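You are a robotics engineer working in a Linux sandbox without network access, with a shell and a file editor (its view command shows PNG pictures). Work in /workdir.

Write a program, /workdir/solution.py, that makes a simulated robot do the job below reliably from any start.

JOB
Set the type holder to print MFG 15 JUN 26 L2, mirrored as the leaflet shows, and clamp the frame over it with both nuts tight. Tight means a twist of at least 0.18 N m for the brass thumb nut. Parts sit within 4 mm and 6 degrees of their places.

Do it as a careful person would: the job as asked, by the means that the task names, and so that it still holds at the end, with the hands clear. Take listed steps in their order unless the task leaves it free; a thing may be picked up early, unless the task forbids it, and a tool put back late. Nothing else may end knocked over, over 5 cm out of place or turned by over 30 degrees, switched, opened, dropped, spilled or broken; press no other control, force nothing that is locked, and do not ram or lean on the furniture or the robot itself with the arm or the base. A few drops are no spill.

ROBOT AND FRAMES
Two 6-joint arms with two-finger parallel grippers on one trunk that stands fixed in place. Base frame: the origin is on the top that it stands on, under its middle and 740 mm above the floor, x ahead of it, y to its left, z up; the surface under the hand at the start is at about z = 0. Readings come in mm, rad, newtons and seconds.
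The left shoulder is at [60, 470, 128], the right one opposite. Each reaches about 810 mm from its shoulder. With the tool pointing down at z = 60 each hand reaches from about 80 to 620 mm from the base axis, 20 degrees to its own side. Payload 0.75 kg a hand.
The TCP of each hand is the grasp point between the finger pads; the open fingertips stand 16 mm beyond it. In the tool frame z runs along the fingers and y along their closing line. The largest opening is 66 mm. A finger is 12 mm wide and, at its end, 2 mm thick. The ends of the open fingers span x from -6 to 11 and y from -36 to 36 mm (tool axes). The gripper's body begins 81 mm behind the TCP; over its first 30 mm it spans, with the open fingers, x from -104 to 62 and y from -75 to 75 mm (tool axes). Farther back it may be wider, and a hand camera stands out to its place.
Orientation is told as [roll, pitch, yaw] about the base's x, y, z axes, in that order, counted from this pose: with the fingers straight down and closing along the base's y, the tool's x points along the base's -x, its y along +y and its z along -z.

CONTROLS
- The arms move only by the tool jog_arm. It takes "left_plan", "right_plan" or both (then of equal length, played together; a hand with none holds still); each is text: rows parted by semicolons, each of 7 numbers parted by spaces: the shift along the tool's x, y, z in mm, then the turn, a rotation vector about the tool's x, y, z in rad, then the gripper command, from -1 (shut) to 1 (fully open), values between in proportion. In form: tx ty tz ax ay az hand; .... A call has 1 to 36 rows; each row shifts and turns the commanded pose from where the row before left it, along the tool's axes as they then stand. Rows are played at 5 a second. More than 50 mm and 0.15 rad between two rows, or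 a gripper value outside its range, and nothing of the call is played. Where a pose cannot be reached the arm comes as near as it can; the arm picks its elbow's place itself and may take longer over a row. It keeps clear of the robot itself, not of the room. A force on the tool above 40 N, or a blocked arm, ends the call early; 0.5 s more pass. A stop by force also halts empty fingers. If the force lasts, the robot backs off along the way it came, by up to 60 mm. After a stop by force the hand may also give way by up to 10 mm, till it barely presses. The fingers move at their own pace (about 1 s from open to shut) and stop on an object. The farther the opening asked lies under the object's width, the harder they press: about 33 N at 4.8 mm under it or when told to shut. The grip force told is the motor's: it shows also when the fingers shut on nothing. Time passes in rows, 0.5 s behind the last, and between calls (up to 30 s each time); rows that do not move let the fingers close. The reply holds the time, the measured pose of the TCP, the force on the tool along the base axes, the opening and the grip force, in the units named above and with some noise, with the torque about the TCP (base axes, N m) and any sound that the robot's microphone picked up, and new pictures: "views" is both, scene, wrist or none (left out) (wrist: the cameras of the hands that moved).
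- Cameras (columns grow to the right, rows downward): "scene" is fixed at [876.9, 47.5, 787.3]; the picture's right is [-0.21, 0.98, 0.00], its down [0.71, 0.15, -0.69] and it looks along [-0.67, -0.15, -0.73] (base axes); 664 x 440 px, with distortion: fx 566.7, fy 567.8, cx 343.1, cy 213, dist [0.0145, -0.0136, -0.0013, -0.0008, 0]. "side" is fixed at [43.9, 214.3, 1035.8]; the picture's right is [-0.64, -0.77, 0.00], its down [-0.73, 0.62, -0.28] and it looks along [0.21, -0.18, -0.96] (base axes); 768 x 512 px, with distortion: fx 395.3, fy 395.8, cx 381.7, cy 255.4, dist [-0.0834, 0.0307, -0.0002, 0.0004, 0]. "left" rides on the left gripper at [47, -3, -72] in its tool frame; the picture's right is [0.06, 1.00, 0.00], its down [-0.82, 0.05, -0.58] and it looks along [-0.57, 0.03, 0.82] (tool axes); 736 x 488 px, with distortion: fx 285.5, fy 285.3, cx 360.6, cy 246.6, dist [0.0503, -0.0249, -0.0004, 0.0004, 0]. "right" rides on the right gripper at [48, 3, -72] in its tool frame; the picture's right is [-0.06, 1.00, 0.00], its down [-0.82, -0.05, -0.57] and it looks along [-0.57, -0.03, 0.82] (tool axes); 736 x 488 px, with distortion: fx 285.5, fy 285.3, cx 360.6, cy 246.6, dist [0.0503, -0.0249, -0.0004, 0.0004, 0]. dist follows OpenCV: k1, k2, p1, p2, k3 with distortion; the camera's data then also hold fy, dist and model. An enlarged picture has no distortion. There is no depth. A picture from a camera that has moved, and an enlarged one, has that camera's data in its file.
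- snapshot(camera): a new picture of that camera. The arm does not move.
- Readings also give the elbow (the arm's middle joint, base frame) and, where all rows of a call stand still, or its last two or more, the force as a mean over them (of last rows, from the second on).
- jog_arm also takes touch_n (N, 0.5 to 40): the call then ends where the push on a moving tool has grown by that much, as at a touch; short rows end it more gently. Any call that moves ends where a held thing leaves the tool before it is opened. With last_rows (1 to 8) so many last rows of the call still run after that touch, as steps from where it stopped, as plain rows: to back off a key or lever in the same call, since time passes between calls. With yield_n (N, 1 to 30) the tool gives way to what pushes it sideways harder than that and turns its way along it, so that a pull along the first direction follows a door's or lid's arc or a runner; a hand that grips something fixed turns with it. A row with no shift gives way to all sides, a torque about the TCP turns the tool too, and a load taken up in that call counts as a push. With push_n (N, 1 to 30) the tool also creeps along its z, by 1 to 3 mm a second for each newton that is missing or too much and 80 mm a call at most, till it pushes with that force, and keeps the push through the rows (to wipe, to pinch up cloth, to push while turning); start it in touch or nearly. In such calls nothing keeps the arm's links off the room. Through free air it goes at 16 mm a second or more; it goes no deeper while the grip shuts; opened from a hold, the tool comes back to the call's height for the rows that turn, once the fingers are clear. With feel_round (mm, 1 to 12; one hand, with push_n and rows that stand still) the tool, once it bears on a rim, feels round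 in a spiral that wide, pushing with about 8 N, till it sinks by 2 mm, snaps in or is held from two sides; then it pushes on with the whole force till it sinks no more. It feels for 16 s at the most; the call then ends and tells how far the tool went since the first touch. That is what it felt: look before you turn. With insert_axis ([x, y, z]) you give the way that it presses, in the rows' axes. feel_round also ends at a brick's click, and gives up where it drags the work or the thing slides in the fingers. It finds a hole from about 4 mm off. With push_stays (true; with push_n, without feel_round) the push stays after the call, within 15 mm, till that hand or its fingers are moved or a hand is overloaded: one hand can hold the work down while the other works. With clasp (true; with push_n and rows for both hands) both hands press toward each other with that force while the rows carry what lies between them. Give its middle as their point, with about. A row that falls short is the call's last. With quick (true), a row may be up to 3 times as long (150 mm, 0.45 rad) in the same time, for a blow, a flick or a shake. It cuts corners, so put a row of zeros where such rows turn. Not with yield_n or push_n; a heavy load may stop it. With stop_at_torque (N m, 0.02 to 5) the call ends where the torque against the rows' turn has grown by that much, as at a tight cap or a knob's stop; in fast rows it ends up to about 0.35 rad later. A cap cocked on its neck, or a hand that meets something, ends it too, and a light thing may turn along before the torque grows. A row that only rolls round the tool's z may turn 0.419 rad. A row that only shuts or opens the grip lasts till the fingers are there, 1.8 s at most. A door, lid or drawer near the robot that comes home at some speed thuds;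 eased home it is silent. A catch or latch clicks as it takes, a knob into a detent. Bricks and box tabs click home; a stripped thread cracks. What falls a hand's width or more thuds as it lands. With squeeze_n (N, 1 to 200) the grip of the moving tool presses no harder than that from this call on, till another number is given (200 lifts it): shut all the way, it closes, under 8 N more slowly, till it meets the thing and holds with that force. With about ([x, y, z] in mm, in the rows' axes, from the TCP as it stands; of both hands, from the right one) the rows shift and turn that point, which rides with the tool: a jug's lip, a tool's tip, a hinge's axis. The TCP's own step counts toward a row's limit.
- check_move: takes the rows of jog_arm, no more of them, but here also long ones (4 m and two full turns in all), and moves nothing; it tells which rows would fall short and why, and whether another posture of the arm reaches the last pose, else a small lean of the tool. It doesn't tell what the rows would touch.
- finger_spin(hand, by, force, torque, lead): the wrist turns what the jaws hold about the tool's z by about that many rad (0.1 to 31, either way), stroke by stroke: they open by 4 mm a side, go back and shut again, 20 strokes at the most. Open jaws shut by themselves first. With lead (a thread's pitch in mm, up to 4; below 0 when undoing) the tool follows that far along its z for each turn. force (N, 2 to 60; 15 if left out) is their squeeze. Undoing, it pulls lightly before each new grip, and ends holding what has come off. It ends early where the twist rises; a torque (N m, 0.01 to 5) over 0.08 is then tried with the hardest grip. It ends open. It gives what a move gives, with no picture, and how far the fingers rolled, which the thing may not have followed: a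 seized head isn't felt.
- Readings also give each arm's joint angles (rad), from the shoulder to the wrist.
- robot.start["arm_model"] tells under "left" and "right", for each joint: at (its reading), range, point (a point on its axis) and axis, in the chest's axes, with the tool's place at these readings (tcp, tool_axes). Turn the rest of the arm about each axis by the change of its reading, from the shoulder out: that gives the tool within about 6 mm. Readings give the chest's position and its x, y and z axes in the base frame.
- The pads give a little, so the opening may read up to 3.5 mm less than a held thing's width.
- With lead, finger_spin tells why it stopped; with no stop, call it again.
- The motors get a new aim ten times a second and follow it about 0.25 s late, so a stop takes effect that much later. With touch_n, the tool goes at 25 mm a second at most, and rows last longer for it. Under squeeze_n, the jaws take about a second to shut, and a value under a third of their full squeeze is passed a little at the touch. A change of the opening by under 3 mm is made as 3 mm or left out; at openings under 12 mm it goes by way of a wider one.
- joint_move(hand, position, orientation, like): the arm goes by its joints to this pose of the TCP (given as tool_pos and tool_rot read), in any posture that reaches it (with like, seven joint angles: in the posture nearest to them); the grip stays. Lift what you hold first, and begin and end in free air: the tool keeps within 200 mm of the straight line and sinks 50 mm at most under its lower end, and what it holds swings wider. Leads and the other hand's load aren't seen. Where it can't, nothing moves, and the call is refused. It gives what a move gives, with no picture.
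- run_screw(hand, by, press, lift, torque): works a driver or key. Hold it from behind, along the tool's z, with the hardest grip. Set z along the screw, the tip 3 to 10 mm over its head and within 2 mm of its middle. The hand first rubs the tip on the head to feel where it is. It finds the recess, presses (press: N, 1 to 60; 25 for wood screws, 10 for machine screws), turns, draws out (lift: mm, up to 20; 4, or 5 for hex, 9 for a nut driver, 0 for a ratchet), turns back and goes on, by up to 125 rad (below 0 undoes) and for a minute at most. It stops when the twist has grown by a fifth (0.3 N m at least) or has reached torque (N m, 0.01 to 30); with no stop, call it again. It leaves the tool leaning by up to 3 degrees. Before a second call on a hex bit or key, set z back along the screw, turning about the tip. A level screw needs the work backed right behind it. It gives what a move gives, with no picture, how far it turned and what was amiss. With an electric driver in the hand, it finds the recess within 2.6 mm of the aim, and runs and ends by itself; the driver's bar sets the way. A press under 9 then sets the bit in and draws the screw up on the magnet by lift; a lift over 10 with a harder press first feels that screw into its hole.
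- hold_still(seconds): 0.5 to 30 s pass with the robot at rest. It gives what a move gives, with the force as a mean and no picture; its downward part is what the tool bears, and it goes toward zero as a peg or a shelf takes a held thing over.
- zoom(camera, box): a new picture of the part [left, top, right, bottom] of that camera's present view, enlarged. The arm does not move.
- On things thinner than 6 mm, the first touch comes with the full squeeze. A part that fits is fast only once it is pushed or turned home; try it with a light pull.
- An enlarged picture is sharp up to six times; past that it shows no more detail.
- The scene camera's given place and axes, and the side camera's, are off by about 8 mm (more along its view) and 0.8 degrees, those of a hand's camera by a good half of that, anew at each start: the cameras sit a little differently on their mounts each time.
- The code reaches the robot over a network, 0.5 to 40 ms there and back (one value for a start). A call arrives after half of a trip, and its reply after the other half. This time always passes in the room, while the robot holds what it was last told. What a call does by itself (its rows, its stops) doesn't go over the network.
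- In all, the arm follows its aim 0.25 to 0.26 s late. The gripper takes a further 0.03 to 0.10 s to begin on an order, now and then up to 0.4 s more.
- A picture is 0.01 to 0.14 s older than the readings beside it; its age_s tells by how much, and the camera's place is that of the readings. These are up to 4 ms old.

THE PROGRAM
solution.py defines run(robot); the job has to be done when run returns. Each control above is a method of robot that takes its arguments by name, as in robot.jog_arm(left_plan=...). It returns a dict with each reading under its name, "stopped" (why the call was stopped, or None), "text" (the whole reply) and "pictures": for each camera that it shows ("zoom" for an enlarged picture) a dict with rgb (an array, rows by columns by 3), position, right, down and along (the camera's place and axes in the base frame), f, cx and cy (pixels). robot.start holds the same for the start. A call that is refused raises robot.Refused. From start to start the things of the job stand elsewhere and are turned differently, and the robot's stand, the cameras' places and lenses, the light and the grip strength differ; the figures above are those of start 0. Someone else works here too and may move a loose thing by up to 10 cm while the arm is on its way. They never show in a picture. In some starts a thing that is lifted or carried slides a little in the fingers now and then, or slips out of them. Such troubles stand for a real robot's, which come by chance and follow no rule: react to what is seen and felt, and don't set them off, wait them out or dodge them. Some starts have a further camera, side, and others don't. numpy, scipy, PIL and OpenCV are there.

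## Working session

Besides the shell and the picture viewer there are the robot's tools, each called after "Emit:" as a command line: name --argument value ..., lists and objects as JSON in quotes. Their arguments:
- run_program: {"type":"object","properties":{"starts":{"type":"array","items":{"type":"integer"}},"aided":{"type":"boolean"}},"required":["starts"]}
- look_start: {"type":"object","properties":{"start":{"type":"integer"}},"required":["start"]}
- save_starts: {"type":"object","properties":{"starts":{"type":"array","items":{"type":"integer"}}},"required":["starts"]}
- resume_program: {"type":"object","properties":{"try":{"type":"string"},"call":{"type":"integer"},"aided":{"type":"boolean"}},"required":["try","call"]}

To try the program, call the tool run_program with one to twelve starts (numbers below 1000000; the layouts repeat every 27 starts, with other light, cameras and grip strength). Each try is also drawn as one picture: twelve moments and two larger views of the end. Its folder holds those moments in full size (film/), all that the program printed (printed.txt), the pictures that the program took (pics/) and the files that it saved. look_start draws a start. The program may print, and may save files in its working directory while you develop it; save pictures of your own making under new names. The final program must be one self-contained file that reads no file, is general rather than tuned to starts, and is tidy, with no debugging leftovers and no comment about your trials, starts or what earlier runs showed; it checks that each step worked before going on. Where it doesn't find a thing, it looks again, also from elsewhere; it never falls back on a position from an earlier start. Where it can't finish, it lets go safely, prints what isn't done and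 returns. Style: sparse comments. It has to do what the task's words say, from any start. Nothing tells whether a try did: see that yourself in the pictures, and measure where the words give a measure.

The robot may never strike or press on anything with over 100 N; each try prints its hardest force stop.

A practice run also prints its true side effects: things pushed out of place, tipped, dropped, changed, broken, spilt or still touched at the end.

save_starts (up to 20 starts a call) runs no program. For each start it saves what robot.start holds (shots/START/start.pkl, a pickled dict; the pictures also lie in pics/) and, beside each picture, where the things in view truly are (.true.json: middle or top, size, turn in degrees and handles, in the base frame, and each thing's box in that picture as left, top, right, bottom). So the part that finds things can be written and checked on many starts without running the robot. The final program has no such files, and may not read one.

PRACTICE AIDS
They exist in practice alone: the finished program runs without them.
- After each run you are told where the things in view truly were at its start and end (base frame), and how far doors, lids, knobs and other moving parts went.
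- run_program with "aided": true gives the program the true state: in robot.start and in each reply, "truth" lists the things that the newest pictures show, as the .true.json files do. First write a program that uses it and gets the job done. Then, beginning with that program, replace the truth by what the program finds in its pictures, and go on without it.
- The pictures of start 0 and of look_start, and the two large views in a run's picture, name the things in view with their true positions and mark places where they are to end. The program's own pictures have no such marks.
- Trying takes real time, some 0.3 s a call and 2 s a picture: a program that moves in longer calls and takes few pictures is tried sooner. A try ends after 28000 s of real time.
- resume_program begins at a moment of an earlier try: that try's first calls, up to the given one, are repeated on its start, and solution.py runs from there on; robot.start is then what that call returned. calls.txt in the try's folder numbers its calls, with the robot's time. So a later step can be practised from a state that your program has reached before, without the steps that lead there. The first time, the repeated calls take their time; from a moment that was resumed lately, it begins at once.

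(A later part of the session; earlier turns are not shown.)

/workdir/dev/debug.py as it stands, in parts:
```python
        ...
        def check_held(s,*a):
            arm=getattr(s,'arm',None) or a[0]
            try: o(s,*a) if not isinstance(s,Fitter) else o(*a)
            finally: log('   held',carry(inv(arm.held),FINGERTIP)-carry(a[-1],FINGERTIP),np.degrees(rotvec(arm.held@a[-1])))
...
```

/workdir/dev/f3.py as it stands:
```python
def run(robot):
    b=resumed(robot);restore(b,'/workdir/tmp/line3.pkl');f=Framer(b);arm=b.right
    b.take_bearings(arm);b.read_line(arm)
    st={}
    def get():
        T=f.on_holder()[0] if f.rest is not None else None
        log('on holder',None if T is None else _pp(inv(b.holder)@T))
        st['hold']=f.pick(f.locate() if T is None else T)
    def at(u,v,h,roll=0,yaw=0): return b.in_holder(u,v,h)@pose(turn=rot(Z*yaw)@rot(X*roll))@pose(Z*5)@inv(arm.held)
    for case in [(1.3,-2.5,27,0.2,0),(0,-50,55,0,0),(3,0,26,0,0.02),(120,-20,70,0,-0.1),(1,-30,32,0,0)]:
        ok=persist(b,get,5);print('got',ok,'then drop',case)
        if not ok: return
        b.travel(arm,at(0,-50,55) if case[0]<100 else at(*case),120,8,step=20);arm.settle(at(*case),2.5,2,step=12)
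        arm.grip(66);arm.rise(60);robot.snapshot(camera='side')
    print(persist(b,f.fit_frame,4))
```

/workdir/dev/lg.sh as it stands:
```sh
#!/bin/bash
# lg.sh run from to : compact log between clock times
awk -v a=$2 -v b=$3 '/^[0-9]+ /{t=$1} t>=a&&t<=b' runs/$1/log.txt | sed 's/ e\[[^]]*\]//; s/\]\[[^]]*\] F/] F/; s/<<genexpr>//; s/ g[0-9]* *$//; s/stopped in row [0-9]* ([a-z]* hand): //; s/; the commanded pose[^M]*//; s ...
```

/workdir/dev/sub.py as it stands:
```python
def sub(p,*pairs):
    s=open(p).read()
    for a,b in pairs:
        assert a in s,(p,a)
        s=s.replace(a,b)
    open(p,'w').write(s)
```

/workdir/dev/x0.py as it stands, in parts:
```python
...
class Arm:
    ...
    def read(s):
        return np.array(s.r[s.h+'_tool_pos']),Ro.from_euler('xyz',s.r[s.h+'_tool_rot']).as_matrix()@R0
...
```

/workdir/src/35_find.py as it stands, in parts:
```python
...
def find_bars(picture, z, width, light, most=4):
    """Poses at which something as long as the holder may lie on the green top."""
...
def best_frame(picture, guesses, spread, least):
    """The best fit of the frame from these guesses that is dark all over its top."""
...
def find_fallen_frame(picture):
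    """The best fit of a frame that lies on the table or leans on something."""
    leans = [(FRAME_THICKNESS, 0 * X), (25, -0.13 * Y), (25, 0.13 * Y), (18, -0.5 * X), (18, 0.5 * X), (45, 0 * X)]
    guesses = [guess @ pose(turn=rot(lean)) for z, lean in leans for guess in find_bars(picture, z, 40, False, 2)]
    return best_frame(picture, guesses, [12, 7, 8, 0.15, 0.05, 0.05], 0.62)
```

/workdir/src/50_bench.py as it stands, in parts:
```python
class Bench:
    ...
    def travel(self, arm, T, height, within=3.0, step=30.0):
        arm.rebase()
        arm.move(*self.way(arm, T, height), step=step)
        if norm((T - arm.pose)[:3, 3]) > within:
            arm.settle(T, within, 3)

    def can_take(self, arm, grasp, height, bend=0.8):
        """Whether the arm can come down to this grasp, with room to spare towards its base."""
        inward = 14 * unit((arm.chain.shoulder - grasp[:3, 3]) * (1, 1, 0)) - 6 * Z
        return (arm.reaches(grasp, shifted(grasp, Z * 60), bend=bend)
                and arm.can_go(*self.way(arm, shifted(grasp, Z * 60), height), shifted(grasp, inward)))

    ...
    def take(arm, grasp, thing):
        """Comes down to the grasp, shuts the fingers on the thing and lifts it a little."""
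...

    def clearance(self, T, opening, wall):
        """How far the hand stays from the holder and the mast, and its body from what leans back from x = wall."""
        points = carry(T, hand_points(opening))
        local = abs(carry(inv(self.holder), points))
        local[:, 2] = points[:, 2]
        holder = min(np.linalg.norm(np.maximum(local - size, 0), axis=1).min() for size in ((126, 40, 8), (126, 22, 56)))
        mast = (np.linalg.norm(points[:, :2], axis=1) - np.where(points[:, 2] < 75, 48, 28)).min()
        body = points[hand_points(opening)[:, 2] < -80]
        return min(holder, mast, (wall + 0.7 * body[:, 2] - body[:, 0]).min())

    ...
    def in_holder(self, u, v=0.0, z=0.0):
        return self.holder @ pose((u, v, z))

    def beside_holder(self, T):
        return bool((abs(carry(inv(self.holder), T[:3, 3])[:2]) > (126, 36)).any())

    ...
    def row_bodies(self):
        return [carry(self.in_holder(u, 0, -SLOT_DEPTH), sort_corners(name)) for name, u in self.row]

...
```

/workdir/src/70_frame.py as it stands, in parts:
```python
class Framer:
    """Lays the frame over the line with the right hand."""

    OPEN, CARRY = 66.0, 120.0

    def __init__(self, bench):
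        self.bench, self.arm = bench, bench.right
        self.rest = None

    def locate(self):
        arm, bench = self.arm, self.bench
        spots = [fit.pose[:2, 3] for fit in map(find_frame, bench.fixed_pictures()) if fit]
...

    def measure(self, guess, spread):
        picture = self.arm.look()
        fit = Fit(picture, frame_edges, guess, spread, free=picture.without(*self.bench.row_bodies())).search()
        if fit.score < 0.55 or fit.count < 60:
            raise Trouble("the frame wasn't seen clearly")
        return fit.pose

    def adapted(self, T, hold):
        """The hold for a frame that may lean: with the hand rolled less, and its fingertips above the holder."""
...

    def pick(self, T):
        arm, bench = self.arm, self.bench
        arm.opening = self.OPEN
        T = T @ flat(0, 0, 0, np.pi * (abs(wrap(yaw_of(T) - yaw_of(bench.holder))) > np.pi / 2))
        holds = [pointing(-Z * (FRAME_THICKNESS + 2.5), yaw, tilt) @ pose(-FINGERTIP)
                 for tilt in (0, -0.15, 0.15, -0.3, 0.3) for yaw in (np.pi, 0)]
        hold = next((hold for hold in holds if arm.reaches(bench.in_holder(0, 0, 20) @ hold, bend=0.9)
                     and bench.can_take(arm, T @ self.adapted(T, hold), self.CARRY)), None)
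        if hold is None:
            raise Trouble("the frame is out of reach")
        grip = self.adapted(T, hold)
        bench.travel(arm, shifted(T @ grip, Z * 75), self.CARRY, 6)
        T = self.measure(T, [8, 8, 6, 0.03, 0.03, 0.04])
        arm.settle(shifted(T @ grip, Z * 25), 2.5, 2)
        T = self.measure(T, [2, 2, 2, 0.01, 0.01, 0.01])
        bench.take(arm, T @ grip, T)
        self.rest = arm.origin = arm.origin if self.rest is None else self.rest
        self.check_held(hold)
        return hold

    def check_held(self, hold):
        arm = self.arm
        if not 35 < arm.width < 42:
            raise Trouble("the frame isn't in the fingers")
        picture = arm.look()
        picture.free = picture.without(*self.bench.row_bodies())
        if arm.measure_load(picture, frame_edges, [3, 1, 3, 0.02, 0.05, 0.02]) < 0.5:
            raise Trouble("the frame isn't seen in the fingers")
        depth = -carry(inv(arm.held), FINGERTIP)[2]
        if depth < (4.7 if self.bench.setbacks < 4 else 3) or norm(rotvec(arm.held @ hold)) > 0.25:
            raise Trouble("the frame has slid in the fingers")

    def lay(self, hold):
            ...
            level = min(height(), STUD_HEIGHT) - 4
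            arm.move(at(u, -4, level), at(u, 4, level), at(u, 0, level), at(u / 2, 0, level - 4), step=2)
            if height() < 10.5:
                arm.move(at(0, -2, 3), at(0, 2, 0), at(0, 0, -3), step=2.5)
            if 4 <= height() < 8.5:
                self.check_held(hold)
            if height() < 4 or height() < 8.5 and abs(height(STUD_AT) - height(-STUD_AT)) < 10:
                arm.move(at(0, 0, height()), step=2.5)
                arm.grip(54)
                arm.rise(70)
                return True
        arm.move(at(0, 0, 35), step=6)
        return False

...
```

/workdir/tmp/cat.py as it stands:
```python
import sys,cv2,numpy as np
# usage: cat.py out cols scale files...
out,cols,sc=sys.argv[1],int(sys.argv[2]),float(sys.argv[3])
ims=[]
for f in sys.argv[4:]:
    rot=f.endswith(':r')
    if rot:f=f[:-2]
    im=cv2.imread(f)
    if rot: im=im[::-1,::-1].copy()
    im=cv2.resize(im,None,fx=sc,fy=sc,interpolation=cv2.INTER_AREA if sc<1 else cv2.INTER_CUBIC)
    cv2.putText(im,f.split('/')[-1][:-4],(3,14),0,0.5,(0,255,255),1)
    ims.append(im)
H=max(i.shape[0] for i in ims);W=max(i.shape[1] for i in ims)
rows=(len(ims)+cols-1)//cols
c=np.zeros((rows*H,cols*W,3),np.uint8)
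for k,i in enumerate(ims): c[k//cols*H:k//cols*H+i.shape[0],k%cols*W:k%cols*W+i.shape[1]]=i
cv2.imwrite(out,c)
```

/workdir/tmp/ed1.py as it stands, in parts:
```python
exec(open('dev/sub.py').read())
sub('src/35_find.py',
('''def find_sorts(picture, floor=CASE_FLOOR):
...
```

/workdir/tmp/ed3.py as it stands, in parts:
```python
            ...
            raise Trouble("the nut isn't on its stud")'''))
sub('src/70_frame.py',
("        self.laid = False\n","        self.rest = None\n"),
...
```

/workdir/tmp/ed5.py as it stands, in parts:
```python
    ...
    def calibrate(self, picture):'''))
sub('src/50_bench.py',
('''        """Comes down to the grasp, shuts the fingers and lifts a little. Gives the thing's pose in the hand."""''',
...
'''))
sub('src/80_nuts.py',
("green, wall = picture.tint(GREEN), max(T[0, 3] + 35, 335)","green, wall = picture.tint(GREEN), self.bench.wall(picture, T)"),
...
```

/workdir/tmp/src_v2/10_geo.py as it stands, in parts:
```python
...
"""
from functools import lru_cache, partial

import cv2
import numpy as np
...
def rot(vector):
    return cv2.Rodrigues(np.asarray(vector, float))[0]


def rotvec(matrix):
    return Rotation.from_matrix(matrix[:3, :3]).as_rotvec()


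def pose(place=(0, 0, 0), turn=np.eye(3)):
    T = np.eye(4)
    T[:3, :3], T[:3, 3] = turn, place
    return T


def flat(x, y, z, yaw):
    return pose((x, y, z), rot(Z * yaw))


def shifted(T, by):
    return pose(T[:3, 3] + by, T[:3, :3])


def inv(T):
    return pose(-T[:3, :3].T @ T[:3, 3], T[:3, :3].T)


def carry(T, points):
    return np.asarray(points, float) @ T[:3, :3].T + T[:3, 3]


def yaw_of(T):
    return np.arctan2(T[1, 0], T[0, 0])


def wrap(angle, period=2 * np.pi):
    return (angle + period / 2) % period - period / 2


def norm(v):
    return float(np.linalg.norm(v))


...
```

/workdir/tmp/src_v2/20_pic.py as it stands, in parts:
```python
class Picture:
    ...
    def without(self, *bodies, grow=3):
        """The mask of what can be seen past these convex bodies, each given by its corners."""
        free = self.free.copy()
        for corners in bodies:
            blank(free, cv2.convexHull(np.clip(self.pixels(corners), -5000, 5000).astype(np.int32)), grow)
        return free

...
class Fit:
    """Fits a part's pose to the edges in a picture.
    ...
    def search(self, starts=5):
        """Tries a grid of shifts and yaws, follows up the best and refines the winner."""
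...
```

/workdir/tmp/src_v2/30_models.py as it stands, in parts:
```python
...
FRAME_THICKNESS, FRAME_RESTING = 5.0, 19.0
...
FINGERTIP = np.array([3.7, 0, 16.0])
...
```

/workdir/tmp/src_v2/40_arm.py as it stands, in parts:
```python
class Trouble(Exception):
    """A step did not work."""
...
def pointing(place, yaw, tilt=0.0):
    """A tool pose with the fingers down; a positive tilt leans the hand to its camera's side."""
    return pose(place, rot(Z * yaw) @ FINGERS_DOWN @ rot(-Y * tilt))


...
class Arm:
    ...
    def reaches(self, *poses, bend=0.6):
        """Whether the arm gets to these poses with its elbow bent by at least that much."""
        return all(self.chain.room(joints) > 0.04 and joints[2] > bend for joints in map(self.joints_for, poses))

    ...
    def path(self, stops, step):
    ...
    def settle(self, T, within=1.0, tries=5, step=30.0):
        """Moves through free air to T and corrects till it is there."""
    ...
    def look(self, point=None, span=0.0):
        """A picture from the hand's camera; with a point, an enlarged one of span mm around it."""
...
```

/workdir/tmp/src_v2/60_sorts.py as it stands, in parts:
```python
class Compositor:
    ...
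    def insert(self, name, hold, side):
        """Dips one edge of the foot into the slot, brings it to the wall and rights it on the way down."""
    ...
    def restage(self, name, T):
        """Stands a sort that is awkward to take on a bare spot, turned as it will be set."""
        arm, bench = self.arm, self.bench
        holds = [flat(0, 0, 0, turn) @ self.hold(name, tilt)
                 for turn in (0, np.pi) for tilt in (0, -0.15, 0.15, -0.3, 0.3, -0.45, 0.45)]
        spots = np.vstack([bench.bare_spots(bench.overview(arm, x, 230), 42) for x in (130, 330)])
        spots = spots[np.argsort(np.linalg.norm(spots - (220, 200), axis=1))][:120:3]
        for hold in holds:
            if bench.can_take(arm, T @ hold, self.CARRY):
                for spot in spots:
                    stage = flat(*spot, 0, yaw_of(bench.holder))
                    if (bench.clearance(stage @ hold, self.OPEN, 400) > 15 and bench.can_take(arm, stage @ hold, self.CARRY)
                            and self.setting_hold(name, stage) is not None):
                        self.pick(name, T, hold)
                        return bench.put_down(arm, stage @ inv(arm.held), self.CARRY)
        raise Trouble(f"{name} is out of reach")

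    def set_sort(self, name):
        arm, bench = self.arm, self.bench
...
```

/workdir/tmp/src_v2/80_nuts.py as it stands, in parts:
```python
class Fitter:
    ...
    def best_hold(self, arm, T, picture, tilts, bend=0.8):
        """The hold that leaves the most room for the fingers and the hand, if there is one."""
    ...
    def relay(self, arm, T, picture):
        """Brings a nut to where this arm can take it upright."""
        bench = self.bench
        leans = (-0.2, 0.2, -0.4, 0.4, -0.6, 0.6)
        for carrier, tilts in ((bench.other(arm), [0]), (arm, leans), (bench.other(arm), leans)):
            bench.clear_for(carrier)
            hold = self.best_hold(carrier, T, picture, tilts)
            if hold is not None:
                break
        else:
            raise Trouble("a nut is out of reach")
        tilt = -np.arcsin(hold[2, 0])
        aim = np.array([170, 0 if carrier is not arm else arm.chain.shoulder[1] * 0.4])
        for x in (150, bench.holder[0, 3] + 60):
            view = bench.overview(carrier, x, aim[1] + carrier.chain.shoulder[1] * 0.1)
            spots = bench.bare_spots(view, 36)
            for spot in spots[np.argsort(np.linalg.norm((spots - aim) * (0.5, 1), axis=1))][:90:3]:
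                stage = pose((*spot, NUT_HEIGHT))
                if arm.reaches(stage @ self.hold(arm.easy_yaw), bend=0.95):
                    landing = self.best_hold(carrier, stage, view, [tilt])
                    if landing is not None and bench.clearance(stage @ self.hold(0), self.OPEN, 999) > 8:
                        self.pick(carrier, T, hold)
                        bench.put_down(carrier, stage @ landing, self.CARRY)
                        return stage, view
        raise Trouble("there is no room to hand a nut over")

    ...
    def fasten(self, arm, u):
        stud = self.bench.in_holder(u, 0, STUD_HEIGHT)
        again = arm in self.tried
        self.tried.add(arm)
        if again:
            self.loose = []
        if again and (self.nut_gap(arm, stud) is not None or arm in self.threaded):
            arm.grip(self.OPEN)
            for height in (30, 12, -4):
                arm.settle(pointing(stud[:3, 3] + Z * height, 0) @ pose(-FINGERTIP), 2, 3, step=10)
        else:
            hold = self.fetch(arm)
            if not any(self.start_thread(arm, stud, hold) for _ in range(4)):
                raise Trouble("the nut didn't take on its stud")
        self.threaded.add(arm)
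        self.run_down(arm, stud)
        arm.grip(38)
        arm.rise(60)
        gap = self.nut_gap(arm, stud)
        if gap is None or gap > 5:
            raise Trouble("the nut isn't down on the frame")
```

```bash
cd /workdir && dev/lg.sh 032_start3 318 9999 120 | grep -v "^ fit.*sight\|settle<\|read_line" | grep -v "s0.[0-5]" | head -60
```

```text
322 r travel<run at[242.9 10.4 102.7] miss[5. -1.1 -0.7] F[0.3 1. 2.9] w39.2
325 r run<<module> at[283.3 8.4 72.6] miss[0.3 -1.3 -2.5] F[0. -1.9 1.7] w66.1
327 r rise<run at[283.1 10.3 133.3] miss[-0.2 1.9 0.7] F[0.6 0.5 -5.1] w66.1
## get 
331 r travel<above_holder at[286.3 -41.6 190.3] miss[-1.6 -0.6 0.3] F[2.8 8.3 0.5] w66.1
 fit38 best_frame<on_holder s0.68 n162 d[0. -4.4 -6.2][0.4 -0.1 -0.1] H:[-0.1 -4.3 -0.1] [0.5 -0. 0. ]
 fit39 best_frame<on_holder s0.70 n170 d[-6.8 -4. 8.7][0.9 3. -0.2] H:[-7.4 -4. 20.3] [1.1 -0.4 -0.1]
 fit40 best_frame<on_holder s0.70 n167 d[-7.2 -4. 7.7][1.3 -3.1 0. ] H:[-6.8 -3.9 20.2] [1.5 0.3 0.1]
 fit41 best_frame<on_holder s0.70 n169 d[-7.2 -4.1 -0.4][0.6 -0.1 -0.1] H:[-7.3 -4. 20.7] [0.7 -0. -0. ]
 fit43 best_frame<on_holder s0.71 n219 d[-4.7 2.4 -3.9][-15.7 -0.1 -0.1] H:[-4.7 -3.8 16.2] [18.9 0. -0. ]
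on holder None
 fit44 find_bar<find_frame s0.71 n127 d[-0.8 21. -10.5][-0.2 0.1 1.1] H:[8.7 33.1 -27.5] [-0.2 0.1 1.8]
336 r travel<overview at[288.3 -308.6 260.3] miss[-1.7 1.4 0.3] F[3.8 4.8 3.7] w66.1
 fit51 find_bar<find_frame s0.66 n168 d[-0.4 6. -2.8][1. -2.7 0.8] H:[12.9 58.3 -19.8] [1. -2.7 1.5]
 fit55 best_frame<find_fallen_frame s0.75 n102 d[1.4 -13. -14.5][-49.1 -3.4 1.4] H:[440.2 260.5 -45.5] [-49. -3.7 2.1]
 fit57 best_frame<find_fallen_frame s0.86 n176 d[-33. 5.9 -8.7][8.7 -7.4 -3.5] H:[-14.3 57.8 -23.9] [9. -14.8 -2.3]
 fit59 best_frame<find_fallen_frame s0.67 n175 d[-7.3 2.3 0.9][-4.1 -3. 3.7] H:[10.2 54.4 -9.2] [-3.9 4.4 4.6]
 fit60 best_frame<find_fallen_frame s0.81 n106 d[4.8 -9.4 -9.9][-49.2 -7.7 3.3] H:[442.6 240.1 -21.5] [-48.8 -1.1 7.1]
 fit61 best_frame<find_fallen_frame s0.65 n162 d[3. 2.4 4.9][27. -3.9 -0.7] H:[16.3 56.7 -14.9] [-1.6 -3.9 1. ]
 fit62 best_frame<find_fallen_frame s0.76 n104 d[1.6 -3.4 -11.9][-20.9 -3.5 0.6] H:[440.6 244.7 -26.8] [-49.5 -3.6 2.1]
 fit63 best_frame<find_fallen_frame s0.68 n171 d[-10.9 1.5 -14.2][-2.2 0.3 1.7] H:[2.3 60.2 -29.7] [26.4 0. 2.4]
 fit65 best_frame<find_fallen_frame s0.61 n159 d[-1.5 4.9 -1.4][-9.6 -1.9 1. ] H:[27.9 49.3 7.6] [-9.6 -1.9 1.7]
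 fit66 best_frame<find_fallen_frame s0.80 n108 d[2.1 -10.1 -10.7][-48.9 -3.3 1.4] H:[441.3 223.4 -1.7] [-48.8 -3.6 2.1]
341 r travel<pick at[347.3 12. 93.4] miss[3. -1.3 -2.1] F[0.3 1.3 2.7] w66.1
!! the frame wasn't seen clearly
!!! the frame wasn't seen clearly
343 l free_hands<persist at[246.3 330.3 244.2] miss[-3.7 0.3 4.2] F[-0.5 0.2 -0.7] w35.7
345 r rise<free_hands at[347. 13.6 129.7] miss[0.1 2.1 -0.3] F[-0.6 -0.5 -4.8] w66.1
## get 
348 r travel<above_holder at[287.1 -42.8 188.2] miss[-0.8 -1.7 -1.8] F[4.8 7.4 0.6] w66.1
 fit70 best_frame<on_holder s0.66 n155 d[0.2 -4.4 -6.3][0.5 0.1 -0. ] H:[0.1 -4.2 -0.3] [0.7 0.1 0. ]
 fit71 best_frame<on_holder s0.70 n169 d[-6.6 -3.9 8.4][1.1 3.1 -0.1] H:[-7.2 -3.8 20. ] [1.3 -0.4 -0.1]
 fit72 best_frame<on_holder s0.72 n173 d[-6.9 -3.8 7.3][1.3 -3.1 0.1] H:[-6.6 -3.8 19.7] [1.6 0.4 0.1]
 fit75 best_frame<on_holder s0.61 n149 d[-7.1 4.8 2.3][-5.2 -0.1 -0. ] H:[-7.2 -5.3 22.6] [29.4 -0.1 -0. ]
on holder None
 fit76 find_bar<find_frame s0.71 n128 d[-0.9 21.3 -9.8][-0.1 0.1 1.1] H:[8.6 33.5 -26.8] [-0.1 0.1 1.8]
 fit77 find_bar<find_frame s0.62 n128 d[-10.4 -32.3 15.6][0.1 -0.2 -3.1] H:[-38.7 187.3 -1.4] [0.1 -0.2 -2.4]
 fit79 find_bar<find_frame s0.66 n71 d[2.1 -1.7 -0.7][0. 0. 1.8] H:[-279.3 -73.4 -17.7] [0. 0. -6.5]
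353 r travel<overview at[300.2 -292.9 260.1] miss[-2.4 0.6 0.1] F[5.3 5. 3.4] w66.1
 fit83 find_bar<find_frame s0.74 n198 d[-3.5 1.6 -2.1][0.6 -0.8 1.6] H:[9.8 57.8 -19.1] [0.6 -0.8 2.3]
357 r travel<pick at[348.7 -2.5 98.8] miss[3.3 -1.8 -1.5] F[1.3 1.6 3.3] w66.1
 fit87 pick<get s0.92 n268 d[-11.4 -8.2 -3.8][0.5 0.6 -0.1] H:[-1.2 49.2 -23.1] [1. -0.2 2.2]
 fit88 pick<get s0.86 n232 d[1.1 -0.9 0.6][0.2 0. -0.1] H:[-0.1 48.3 -22.5] [1.2 -0.1 2.1]
!! the right hand: the force on the tool passed its limit at 51 N (the readings are from after the stop)
!!! the right hand: the force on the tool passed its limit at 51 N (the readings are from after the stop)
365 r rise<free_hands at[336.2 9.5 126.3] miss[-0.2 0.3 -3.7] F[0.7 1. -4.7] w66.1 g0
## get 
369 r travel<above_holder at[287.5 -41.8 191.3] miss[-0.5 -0.7 1.4] F[7. 13.2 3.3] w66.1 g0
 fit91 best_frame<on_holder s0.61 n144 d[0. -4.3 -6.3][0.3 -0.1 -0.1] H:[-0.1 -4.1 -0.2] [0.4 -0.1 -0. ]
 fit92 best_frame<on_holder s0.66 n174 d[15.4 -3.9 7.6][0.8 2.8 -0.2] H:[14.8 -3.7 20.5] [0.9 -0.7 -0.1]
 fit93 best_frame<on_holder s0.70 n171 d[-7. -3.8 7.7][1.3 -3.2 0. ] H:[-6.7 -3.6 20.1] [1.3 0.3 0.1]
 fit94 best_frame<on_holder s0.66 n174 d[15.7 -3.9 -0.3][0.6 -0.3 -0.1] H:[15.6 -3.8 20.8] [0.7 -0.3 -0. ]
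 fit96 best_frame<on_holder s0.61 n155 d[-7.5 5. 2.4][-6.5 -0.2 0. ] H:[-7.6 -5. 22.8] [28. -0.1 0. ]
on holder None
 fit97 find_bar<find_frame s0.69 n125 d[-1.2 21.7 -9.3][-0.2 0.1 1. ] H:[8.4 33.8 -26.3] [-0.2 0.1 1.7]
 fit98 find_bar<find_frame s0.61 n126 d[-11.9 -32.7 14.4][0.2 -0.2 -3.1] H:[-40.2 186.8 -2.6] [0.2 -0.2 -2.4]
373 r travel<overview at[292.1 -303. 260.6] miss[-2.2 -2.2 0.6] F[5.2 4.9 3. ] w66.1 g0
 fit104 find_bar<find_frame s0.73 n191 d[-2.3 5.3 -2.5][0.3 -0.9 1.6] H:[11. 57.5 -19.5] [0.3 -0.9 2.3]
378 r travel<pick at[342.7 1. 96.4] miss[-2.5 2.9 -3.6] F[2.3 1.2 2.6] w66.1 g0
 fit108 pick<get s0.91 n265 d[-12.5 -7.8 -3.2][0.5 0.5 -0.1] H:[-1.2 49.3 -22.9] [0.7 -0.4 2.1]
```

View /workdir/runs/032_start3/film.png

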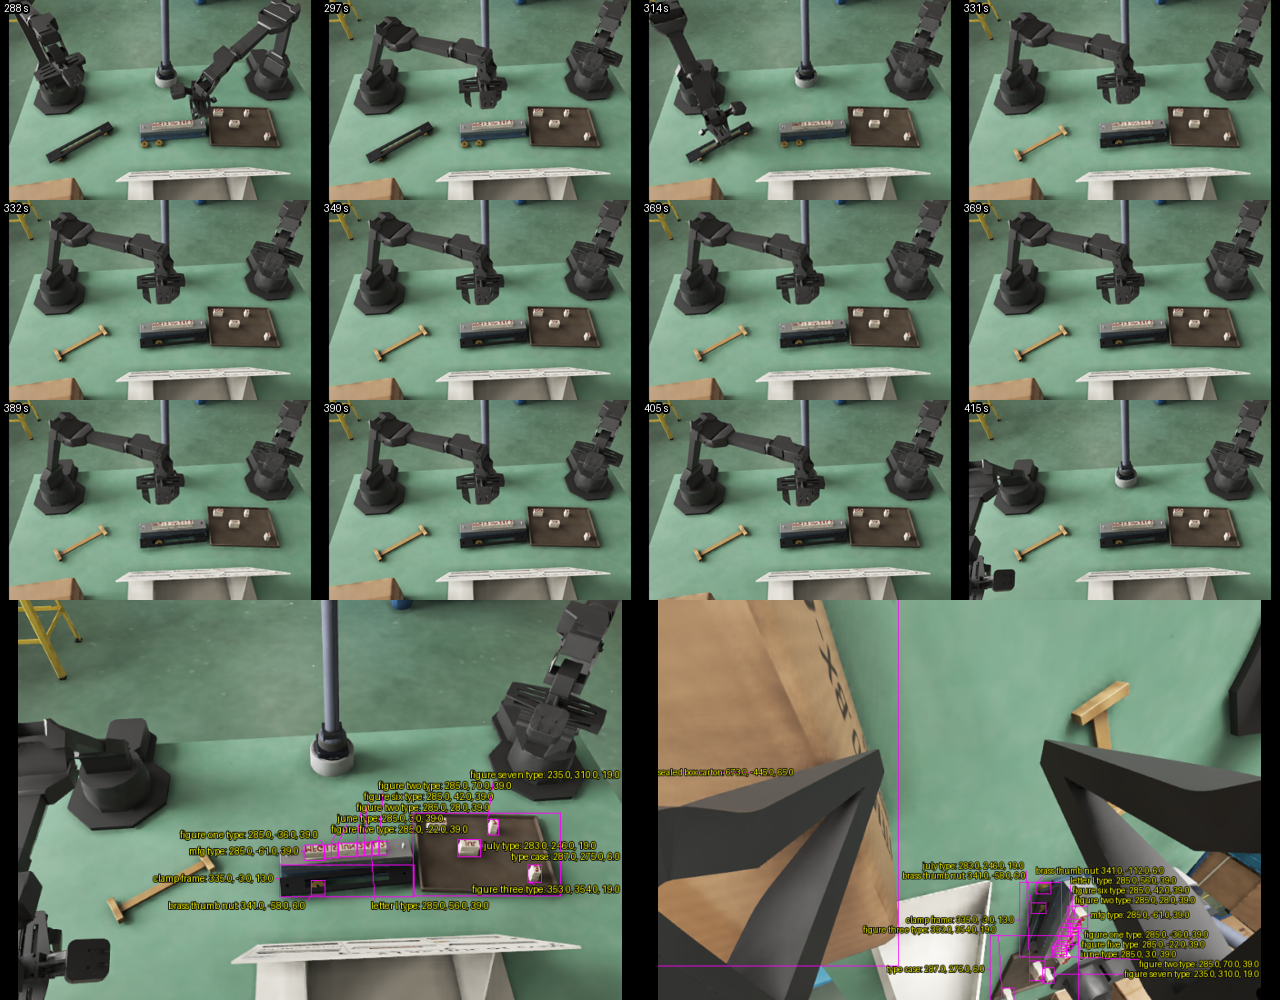

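```bash
cd /workdir && python3 - <<'EOF'
import sys; sys.path.insert(0,'dev')
from sub import sub
sub('src/35_find.py',
('''    leans = [(FRAME_THICKNESS, 0 * X), (25, -0.13 * Y), (25, 0.13 * Y), (18, -0.5 * X), (18, 0.5 * X), (45, 0 * X)]
    guesses = [guess @ pose(turn=rot(lean)) for z, lean in leans for guess in find_bars(picture, z, 40, False, 2)]
    return best_frame(picture, guesses, [12, 7, 8, 0.15, 0.05, 0.05], 0.62)
''','''    guesses = [guess @ pose(turn=rot(Y * pitch)) for z, pitch in ((FRAME_THICKNESS, 0), (25, -0.15), (25, 0.15), (50, 0))
               for guess in find_bars(picture, z, 40, False, 2) if guess[0, 3] < 430]
    fit = best_frame(picture, guesses, [12, 7, 8, 0.08, 0.05, 0.05], 0.7)
    return fit if fit and fit.count > 150 and abs(fit.pose[2, 1]) < 0.4 else None
'''))
sub('src/70_frame.py',
('''        hold = next((hold for hold in holds if arm.reaches(bench.in_holder(0, 0, 20) @ hold, bend=0.9)
                     and bench.can_take(arm, T @ self.adapted(T, hold), self.CARRY)), None)
        if hold is None:
            raise Trouble("the frame is out of reach")
        grip = self.adapted(T, hold)
        bench.travel(arm, shifted(T @ grip, Z * 75), self.CARRY, 6)
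        T = self.measure(T, [8, 8, 6, 0.03, 0.03, 0.04])
''','''        for hold in holds:
            grip = self.adapted(T, hold)
            if arm.reaches(bench.in_holder(0, 0, 20) @ hold, bend=0.9) and bench.can_take(arm, T @ grip, self.CARRY):
                break
        else:
            raise Trouble("the frame is out of reach")
        bench.travel(arm, shifted(T @ grip, Z * 75), self.CARRY, 6)
        T = self.measure(T, [8, 8, 6, 0.03, 0.03, 0.04])
        if bench.beside_holder(T) and bench.clearance(T @ grip, self.OPEN) < 2:
            raise Trouble("the frame lies too close to the holder")
'''))
sub('src/50_bench.py',('def clearance(self, T, opening, wall):','def clearance(self, T, opening, wall=np.inf):'))
sub('src/80_nuts.py',('self.OPEN, 999) > 8','self.OPEN) > 8'))
sub('dev/f3.py',('[(1.3,-2.5,27,0.2,0),(0,-50,55,0,0),(3,0,26,0,0.02),(120,-20,70,0,-0.1),(1,-30,32,0,0)]','[(3,0,26,0,0.02),(140,-30,70,0,-0.1),(200,-90,70,0,0),(1.3,1.5,23,0.2,0),(2.3,0,16,0,0)]'),
("if case[0]<100 else","if case[0]<100 else"))
EOF
python3 dev/build.py dev/resume.py dev/f3.py dev/debug.py
```

```text
(no output)
```

Emit:
resume_program --try "023_start3" --call 251

```text
start 3: the program ran to its end; ended at 446 s after 121 calls; force stops 0; side effects: none; picture: runs/033_start3/film.png
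truly, at the start (base frame, mm): mfg type middle [346.0, 297.0, 19.0], turned -97.0 degrees; figure one type middle [228.0, 253.0, 19.0], turned -97.0 degrees; figure five type middle [276.0, 188.0, 19.0], turned -97.0 degrees; june type middle [297.0, 361.0, 19.0], turned -97.0 degrees; figure two type middle [242.0, 368.0, 19.0], turned -97.0 degrees; figure six type middle [332.0, 181.0, 19.0], turned -97.0 degrees; letter l type middle [290.0, 303.0, 19.0], turned -97.0 degrees; figure two type middle [339.0, 239.0, 19.0], turned -97.0 degrees; clamp frame middle [311.0, -349.0, 17.0], turned -59.0 degrees; brass thumb nut middle [339.0, -58.0, 6.0], turned 25.0 degrees; brass thumb nut middle [341.0, -112.0, 6.0], turned 76.0 degrees; figure three type middle [353.0, 354.0, 19.0], turned -97.0 degrees; july type middle [283.0, 246.0, 19.0], turned -97.0 degrees; leaflet middle [552.0, 34.0, 133.0], turned -92.0 degrees; type case middle [287.0, 275.0, 6.0], turned -97.0 degrees; figure seven type middle [235.0, 310.0, 19.0], turned -97.0 degrees
truly, at the end (base frame, mm): 
got True then drop (3, 0, 26, 0, 0.02)
got True then drop (140, -30, 70, 0, -0.1)
366  the frame lies too close to the holder
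386  the frame lies too close to the holder
406  the frame lies too close to the holder
425  the frame lies too close to the holder
446  the frame wasn't found
got False then drop (200, -90, 70, 0, 0)
```

```bash
cd /workdir && dev/lg.sh 033_start3 325 368 120 | grep -v "^ fit.*sight\|settle<\|read_line" | grep -v "s0.[0-6]" | head -40; R=runs/033_start3; python3 tmp/cat.py tmp/a.png 2 0.8 $(ls $R/pics/*side.png | sed -n '3p;5p') $(ls $R/pics/*zoom.png | sed -n '2,3p')
```

```text
326 r rise<run at[286.8 7.5 132.5] miss[0. -0.2 -2.5] F[-0.6 1.8 -4.3] w66.1
## get 
330 r travel<above_holder at[287.2 -40.7 192.1] miss[-0.8 0.3 2.1] F[5.5 12.1 3. ] w66.1
 fit39 best_frame<on_holder s0.78 n206 d[4.7 -0.1 11.5][2.5 -0.1 0.9] H:[4.6 -0. 17.6] [2.7 -0. 1. ]
 fit40 best_frame<on_holder s0.70 n251 d[4.1 -0.6 7.7][0.2 3.3 0.9] H:[3.5 -0.6 20. ] [0.4 -0.1 0.9]
 fit41 best_frame<on_holder s0.71 n251 d[3.4 -0.5 8. ][0.3 -3.3 1. ] H:[3.8 -0.5 19.9] [0.5 0.2 1. ]
 fit42 best_frame<on_holder s0.70 n250 d[3.7 -0.6 -1.1][0.4 0. 0.9] H:[3.6 -0.6 20. ] [0.5 0. 1. ]
on holder [4.7 -0.1 17.5] [2.5 -0.1 0.9]
334 r travel<pick at[289.6 5. 137.8] miss[2.1 -0. 0.8] F[-3.9 -8. -0.7] w66.1
 fit45 pick<get s0.95 n161 d[-4.3 -2.2 0.8][-0.5 0.8 0.2] H:[0.4 -2.4 18.2] [2. 0.8 1.1]
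 fit46 pick<get s0.95 n194 d[0.8 -0.8 1. ][-0.2 0.1 -0.2] H:[1.3 -3.2 19.2] [1.8 0.8 0.9]
340 r take<pick at[285.5 7.2 61.9] miss[1. -1.1 -1.9] F[0.5 -0.7 2.6] w39.2
342 r take<pick at[285.6 6.9 73.9] miss[1.1 -1.4 -3.9] F[-0.2 1. -6.5] w39.2
 fit47 fit<measure_load s0.93 n188 d[0.6 -0.1 2.1][-1. 0.1 0. ] H:[2.2 -2.5 31.2] [0.8 0.7 0.7]
 held [0.2 0.3 -1.9] [-1. -0.4 -0. ]
346 r travel<run at[256.2 -130. 118.9] miss[-0.4 0.1 1.3] F[1.1 1. 1.2] w39.2
347 r run<<module> at[256.2 -130.1 118.8] miss[-0.4 -0. 1.2] F[1.5 2.7 1.2] w66.1
349 r rise<run at[256.3 -130.2 180.6] miss[0.1 -0.1 1.8] F[0.6 0.3 -5. ] w66.1
## get 
352 r travel<above_holder at[287.3 -40.8 191.1] miss[-0.7 0.2 1.1] F[-5. -10.6 -4.7] w66.1
on holder None
357 r travel<overview at[289.6 -309.4 259.6] miss[-0.4 0.6 -0.4] F[3. 4.7 2. ] w66.1
360 r travel<overview at[191.6 -241.5 260.4] miss[1.6 -1.5 0.4] F[-1.1 -4.7 -4.8] w66.1
 fit71 find_bar<find_frame s0.71 n223 d[1.3 5.8 -18.5][0.5 0.9 0.6] H:[137.7 -56.4 -35.5] [0.3 1. 23.8]
 fit75 best_frame<find_fallen_frame s0.72 n224 d[0.3 2.5 -5.7][1.4 1.7 0.9] H:[138. -55.9 -36.7] [1. 2. 24.1]
 fit77 best_frame<find_fallen_frame s0.70 n217 d[8.5 10.3 -26. ][1.6 -5.3 1.6] H:[138.9 -55. -38. ] [1. 3.6 24.7]
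366 r travel<pick at[226.7 -128.3 83. ] miss[-2.1 -0.1 0.1] F[0. 0.3 3.5] w66.1
 fit78 pick<get s0.93 n259 d[-6.4 -1.2 3.2][-0.3 -1.5 -1.3] H:[132.7 -59.7 -33.4] [1.1 0.5 22.8]
!! the frame lies too close to the holder
!!! the frame lies too close to the holder
367 l free_hands<persist at[246.7 330.7 244.4] miss[-3.3 0.7 4.4] F[-0.2 -1.4 -0.5] w35.7
```

View /workdir/tmp/a.png

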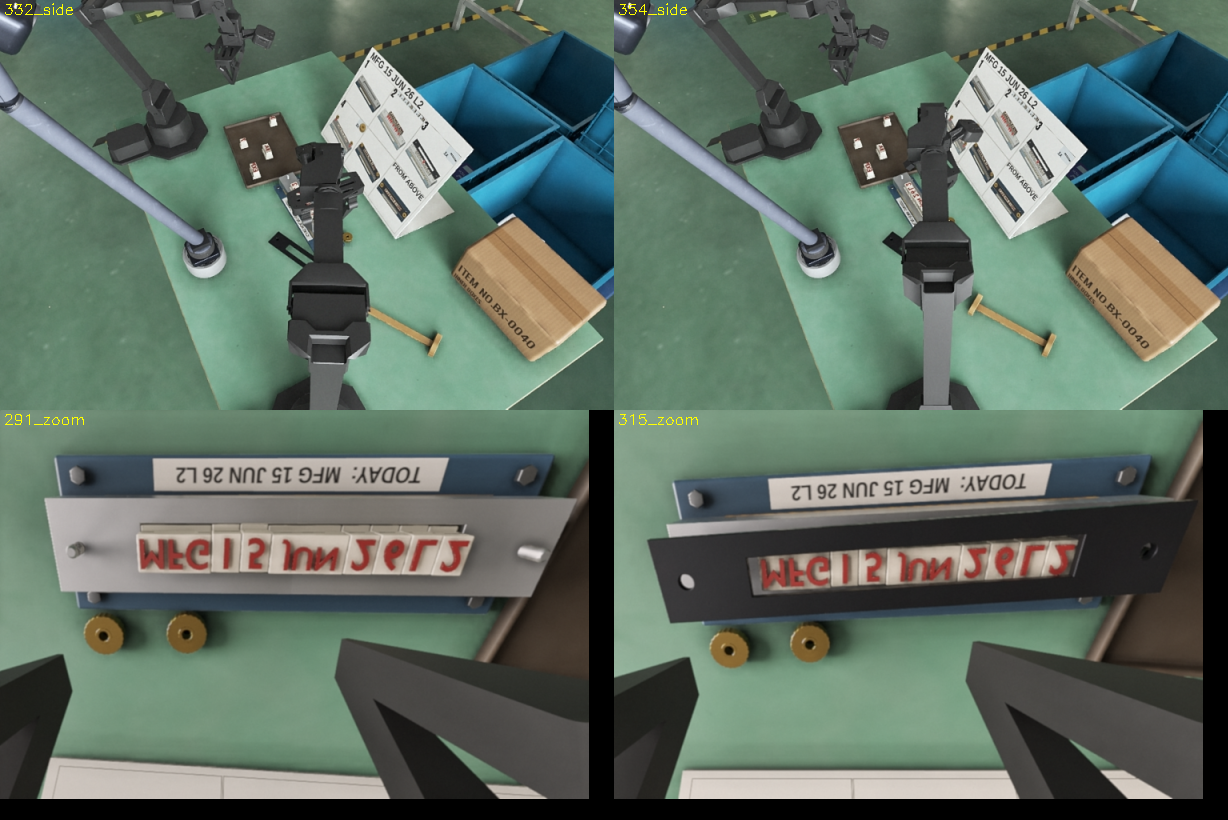

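```bash
cd /workdir && python3 - <<'EOF'
import sys; sys.path.insert(0,'dev')
from sub import sub
s=open('src/70_frame.py').read()
a=s.index('    def pick(self, T):');b=s.index('    def check_held(self, hold):')
s=s[:a]+'''    def best_hold(self, T):
        """The hold with which the frame can be laid, and the nearest one with which it can be taken."""
        arm, bench = self.arm, self.bench
        for aside, tilt, yaw in product((0, 20, -20, 40, -40), (0, -0.15, 0.15, -0.3, 0.3), (np.pi, 0)):
            hold = pointing((aside, 0, -FRAME_THICKNESS - 2.5), yaw, tilt) @ pose(-FINGERTIP)
            grip = self.adapted(T, hold)
            if ((bench.clearance(T @ grip, self.OPEN) > 2 or not bench.beside_holder(T))
                    and arm.reaches(bench.in_holder(0, 0, 20) @ hold, bend=0.9) and bench.can_take(arm, T @ grip, self.CARRY)):
                return shifted(hold, -X * aside), grip
        raise Trouble("the frame is out of reach")

    def pick(self, T):
        arm, bench = self.arm, self.bench
        arm.opening = self.OPEN
        T = T @ flat(0, 0, 0, np.pi * (abs(wrap(yaw_of(T) - yaw_of(bench.holder))) > np.pi / 2))
        hold, grip = self.best_hold(T)
        bench.travel(arm, shifted(T @ grip, Z * 75), self.CARRY, 6)
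        T = self.measure(T, [8, 8, 6, 0.03, 0.03, 0.04])
        if bench.beside_holder(T) and bench.clearance(T @ grip, self.OPEN) < 2:
            hold, grip = self.best_hold(T)
            bench.travel(arm, shifted(T @ grip, Z * 75), self.CARRY, 6)
        arm.settle(shifted(T @ grip, Z * 25), 2.5, 2)
        T = self.measure(T, [2, 2, 2, 0.01, 0.01, 0.01])
        bench.take(arm, T @ grip, T)
        self.rest = arm.origin = arm.origin if self.rest is None else self.rest
        self.check_held(hold)
        return hold

'''+s[b:]
open('src/70_frame.py','w').write(s)
sub('src/70_frame.py',('OPEN, CARRY = 66.0, 120.0','OPEN, CARRY = 54.0, 120.0'),('arm.grip(54)','arm.grip(self.OPEN)'),
('''        depth = -carry(inv(arm.held), FINGERTIP)[2]
        if depth < (4.7 if self.bench.setbacks < 4 else 3) or norm(rotvec(arm.held @ hold)) > 0.25:
''','''        aside, _, depth = -carry(inv(arm.held), FINGERTIP)
        if depth < (4.7 if self.bench.setbacks < 4 else 3) or abs(aside) > 12 or norm(rotvec(arm.held @ hold)) > 0.25:
'''))
sub('src/10_geo.py',('from functools import lru_cache, partial\n','from functools import lru_cache, partial\nfrom itertools import product\n'))
sub('dev/f3.py',('[(3,0,26,0,0.02),(140,-30,70,0,-0.1),(200,-90,70,0,0),(1.3,1.5,23,0.2,0),(2.3,0,16,0,0)]','[(140,-30,70,0,-0.1),(345,22,65,0,0.5),(300,0,70,0,0.3),(1.3,1.5,23,0.2,0),(2.3,0,16,0,0)]'))
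EOF
python3 dev/build.py dev/resume.py dev/f3.py dev/debug.py
```

```text
(no output)
```

Emit:
resume_program --try "023_start3" --call 251

```text
start 3: the program ran to its end; ended at 421 s after 107 calls; force stops 0; side effects: none; picture: runs/034_start3/film.png
truly, at the start (base frame, mm): mfg type middle [346.0, 297.0, 19.0], turned -97.0 degrees; figure one type middle [228.0, 253.0, 19.0], turned -97.0 degrees; figure five type middle [276.0, 188.0, 19.0], turned -97.0 degrees; june type middle [297.0, 361.0, 19.0], turned -97.0 degrees; figure two type middle [242.0, 368.0, 19.0], turned -97.0 degrees; figure six type middle [332.0, 181.0, 19.0], turned -97.0 degrees; letter l type middle [290.0, 303.0, 19.0], turned -97.0 degrees; figure two type middle [339.0, 239.0, 19.0], turned -97.0 degrees; clamp frame middle [311.0, -349.0, 17.0], turned -59.0 degrees; brass thumb nut middle [339.0, -58.0, 6.0], turned 25.0 degrees; brass thumb nut middle [341.0, -112.0, 6.0], turned 76.0 degrees; figure three type middle [353.0, 354.0, 19.0], turned -97.0 degrees; july type middle [283.0, 246.0, 19.0], turned -97.0 degrees; leaflet middle [552.0, 34.0, 133.0], turned -92.0 degrees; type case middle [287.0, 275.0, 6.0], turned -97.0 degrees; figure seven type middle [235.0, 310.0, 19.0], turned -97.0 degrees
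truly, at the end (base frame, mm): mfg type middle [285.0, -61.0, 39.0], turned -90.0 degrees; figure one type middle [285.0, -36.0, 39.0], turned -90.0 degrees; figure five type middle [285.0, -22.0, 39.0], turned -90.0 degrees; june type middle [285.0, 3.0, 39.0], turned -91.0 degrees; figure two type middle [285.0, 28.0, 39.0], turned -91.0 degrees; figure six type middle [285.0, 42.0, 39.0], turned -91.0 degrees; letter l type middle [285.0, 56.0, 39.0], turned -90.0 degrees; figure two type middle [285.0, 70.0, 39.0], turned -90.0 degrees; clamp frame middle [240.0, -133.0, 8.0], turned -79.0 degrees; brass thumb nut middle [339.0, -58.0, 6.0], turned 25.0 degrees; brass thumb nut middle [341.0, -112.0, 6.0], turned 76.0 degrees; frame rest middle [315.0, -356.0, 7.0], turned -59.0 degrees; figure seven type middle [235.0, 310.0, 19.0], turned -97.0 degrees; july type middle [283.0, 246.0, 19.0], turned -97.0 degrees; type case middle [287.0, 275.0, 6.0], turned -97.0 degrees; figure three type middle [353.0, 354.0, 19.0], turned -97.0 degrees
got True then drop (140, -30, 70, 0, -0.1)
338  the frame wasn't seen clearly
358  the frame wasn't seen clearly
377  the frame wasn't seen clearly
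402  the frame wasn't seen clearly
421  the frame wasn't seen clearly
got False then drop (345, 22, 65, 0, 0.5)
```

```bash
cd /workdir && dev/lg.sh 034_start3 325 340 120 | grep -v "^ fit.*sight\|settle<\|read_line" | grep -v "best_frame.*s0.[0-6]" | head -20; R=runs/034_start3; n=$(grep "pick<get" $R/log.txt | grep fit | sed -n 3p | sed 's/ *fit\([0-9]*\).*/\1/'); python3 tmp/cat.py tmp/a.png 2 0.8 $R/ov/$(printf %03d $((n-1))).jpg $R/ov/$(printf %03d $n).jpg
```

```text
326 r travel<above_holder at[290. -40. 192.] miss[2. 1.1 2. ] F[-2. -4.3 -0.5] w66.1
 fit41 best_frame<on_holder s0.72 n176 d[-7. -3.6 6.6][1.1 -2.9 0.1] H:[-6.5 -3.9 19.4] [1.3 0.5 0. ]
 fit42 best_frame<on_holder s0.71 n174 d[-7.1 -3.7 -1.5][0.5 0.1 -0. ] H:[-6.9 -3.9 19.9] [0.7 0.1 -0.1]
 fit44 best_frame<on_holder s0.70 n218 d[-4.2 1. -7.4][-17.1 0.1 -0.1] H:[-4. -3.2 12.8] [17.5 0.1 -0.1]
on holder None
 fit45 find_bar<find_frame s0.69 n124 d[-4.1 1.7 -4.9][0.3 -0.1 -0.6] H:[5.7 13.8 -21.9] [0.3 -0.1 0.1]
 fit46 find_bar<find_frame s0.61 n125 d[-12.2 -32.4 15.1][0.2 -0.2 -3.1] H:[-40.6 187.2 -1.9] [0.2 -0.2 -2.4]
 fit47 find_bar<find_frame s0.42 n78 d[4.4 9.4 -8.1][-0. -0.1 0.1] H:[-253.1 77.6 -25.1] [-0. -0.1 -8.2]
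 fit48 find_bar<find_frame s0.56 n62 d[7.3 -11.8 -4.4][0. -0.1 1.9] H:[-275.7 -84.2 -21.4] [-0. -0.1 -6.4]
 fit49 find_bar<find_frame s0.23 n22 d[11.1 10.8 -2.5][0. 0.1 -1.1] H:[-497.2 -143.3 -19.5] [0. 0.1 -0.4]
 fit50 find_bar<find_frame s0.32 n17 d[-9.9 -2.7 1.1][-0. 0. -0.1] H:[391.1 -313.3 -15.9] [0. 0. -89.4]
 fit51 find_bar<find_frame s0.26 n38 d[-5.4 -22.1 -3.5][0. 0. 4.9] H:[81. 16. -20.5] [0. 0. -3.4]
331 r travel<overview at[287.1 -308. 257.7] miss[-2.9 2. -2.3] F[4.8 5.5 3.7] w66.1
 fit52 find_bar<find_frame s0.47 n62 d[15.6 -8.2 -2.9][2.7 -0.6 2.2] H:[454.6 249.4 -19.9] [2.7 -0.6 2.9]
 fit53 find_bar<find_frame s0.90 n213 d[-8.3 0.5 -15. ][-0.8 0.8 1.9] H:[134.1 -35.1 -32. ] [-0.8 0.8 11.6]
 fit54 find_bar<find_frame s0.41 n71 d[29.6 -5.5 -14.3][-0.1 0.2 -0.5] H:[396.8 253.7 -31.3] [-0.1 0.2 4.7]
335 r travel<pick at[257.6 -145.1 88.2] miss[3.2 -1.3 0.7] F[0.7 0.6 3. ] w53.9
 fit55 pick<get s0.61 n181 d[-14.6 -9.9 -10. ][1.2 0.3 -0.8] H:[121.6 -47.9 -41.7] [0.3 1.1 10.8]
336 r travel<pick at[246. -151.7 77.1] miss[1.2 -0.7 -0.8] F[6. 6.4 -1.3] w53.9
 fit56 pick<get s0.49 n167 d[-1. 1.9 3.4][-0.1 0.8 0. ] H:[120.4 -46.2 -38.2] [0.2 1.9 10.8]
```

View /workdir/tmp/a.png

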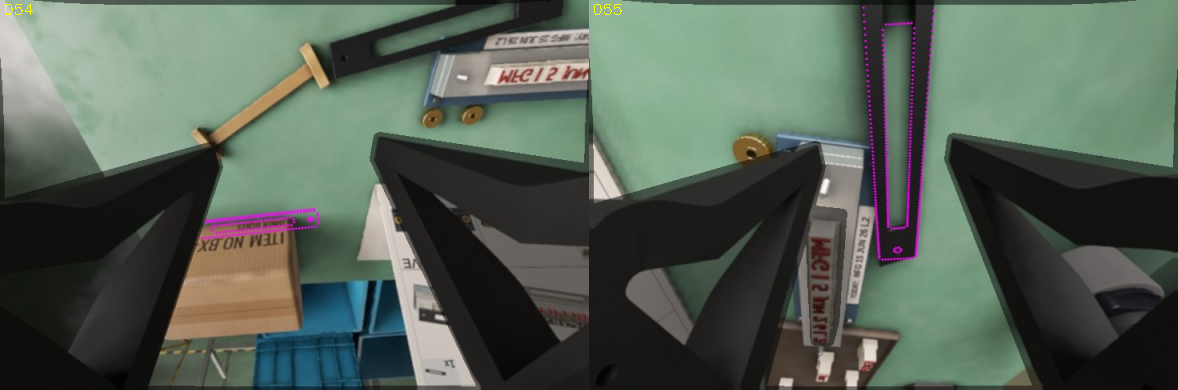

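```bash
cd /workdir && python3 - <<'EOF'
import sys; sys.path.insert(0,'dev')
from sub import sub
sub('src/70_frame.py',
('''    def measure(self, guess, spread):
        picture = self.arm.look()
        fit = Fit(picture, frame_edges, guess, spread, free=picture.without(*self.bench.row_bodies())).search()
''','''    def measure(self, guess, spread, rolls=(0,)):
        picture = self.arm.look()
        picture.free = picture.without(*self.bench.row_bodies())
        fits = [Fit(picture, frame_edges, guess @ pose(turn=rot(X * roll)), spread).search() for roll in rolls]
        fit = max(fits, key=lambda fit: fit.score + 0.05 * (fit is fits[0]))
'''),
('T = self.measure(T, [8, 8, 6, 0.03, 0.03, 0.04])','T = self.measure(T, [8, 8, 6, 0.05, 0.03, 0.04], (0, -0.2, 0.2))'),
('''        if bench.beside_holder(T) and bench.clearance(T @ grip, self.OPEN) < 2:
''','''        if T[2, 2] < 0.995 or bench.beside_holder(T) and bench.clearance(T @ grip, self.OPEN) < 2:
'''))
EOF
python3 dev/build.py dev/resume.py dev/f3.py dev/debug.py
```

```text
(no output)
```

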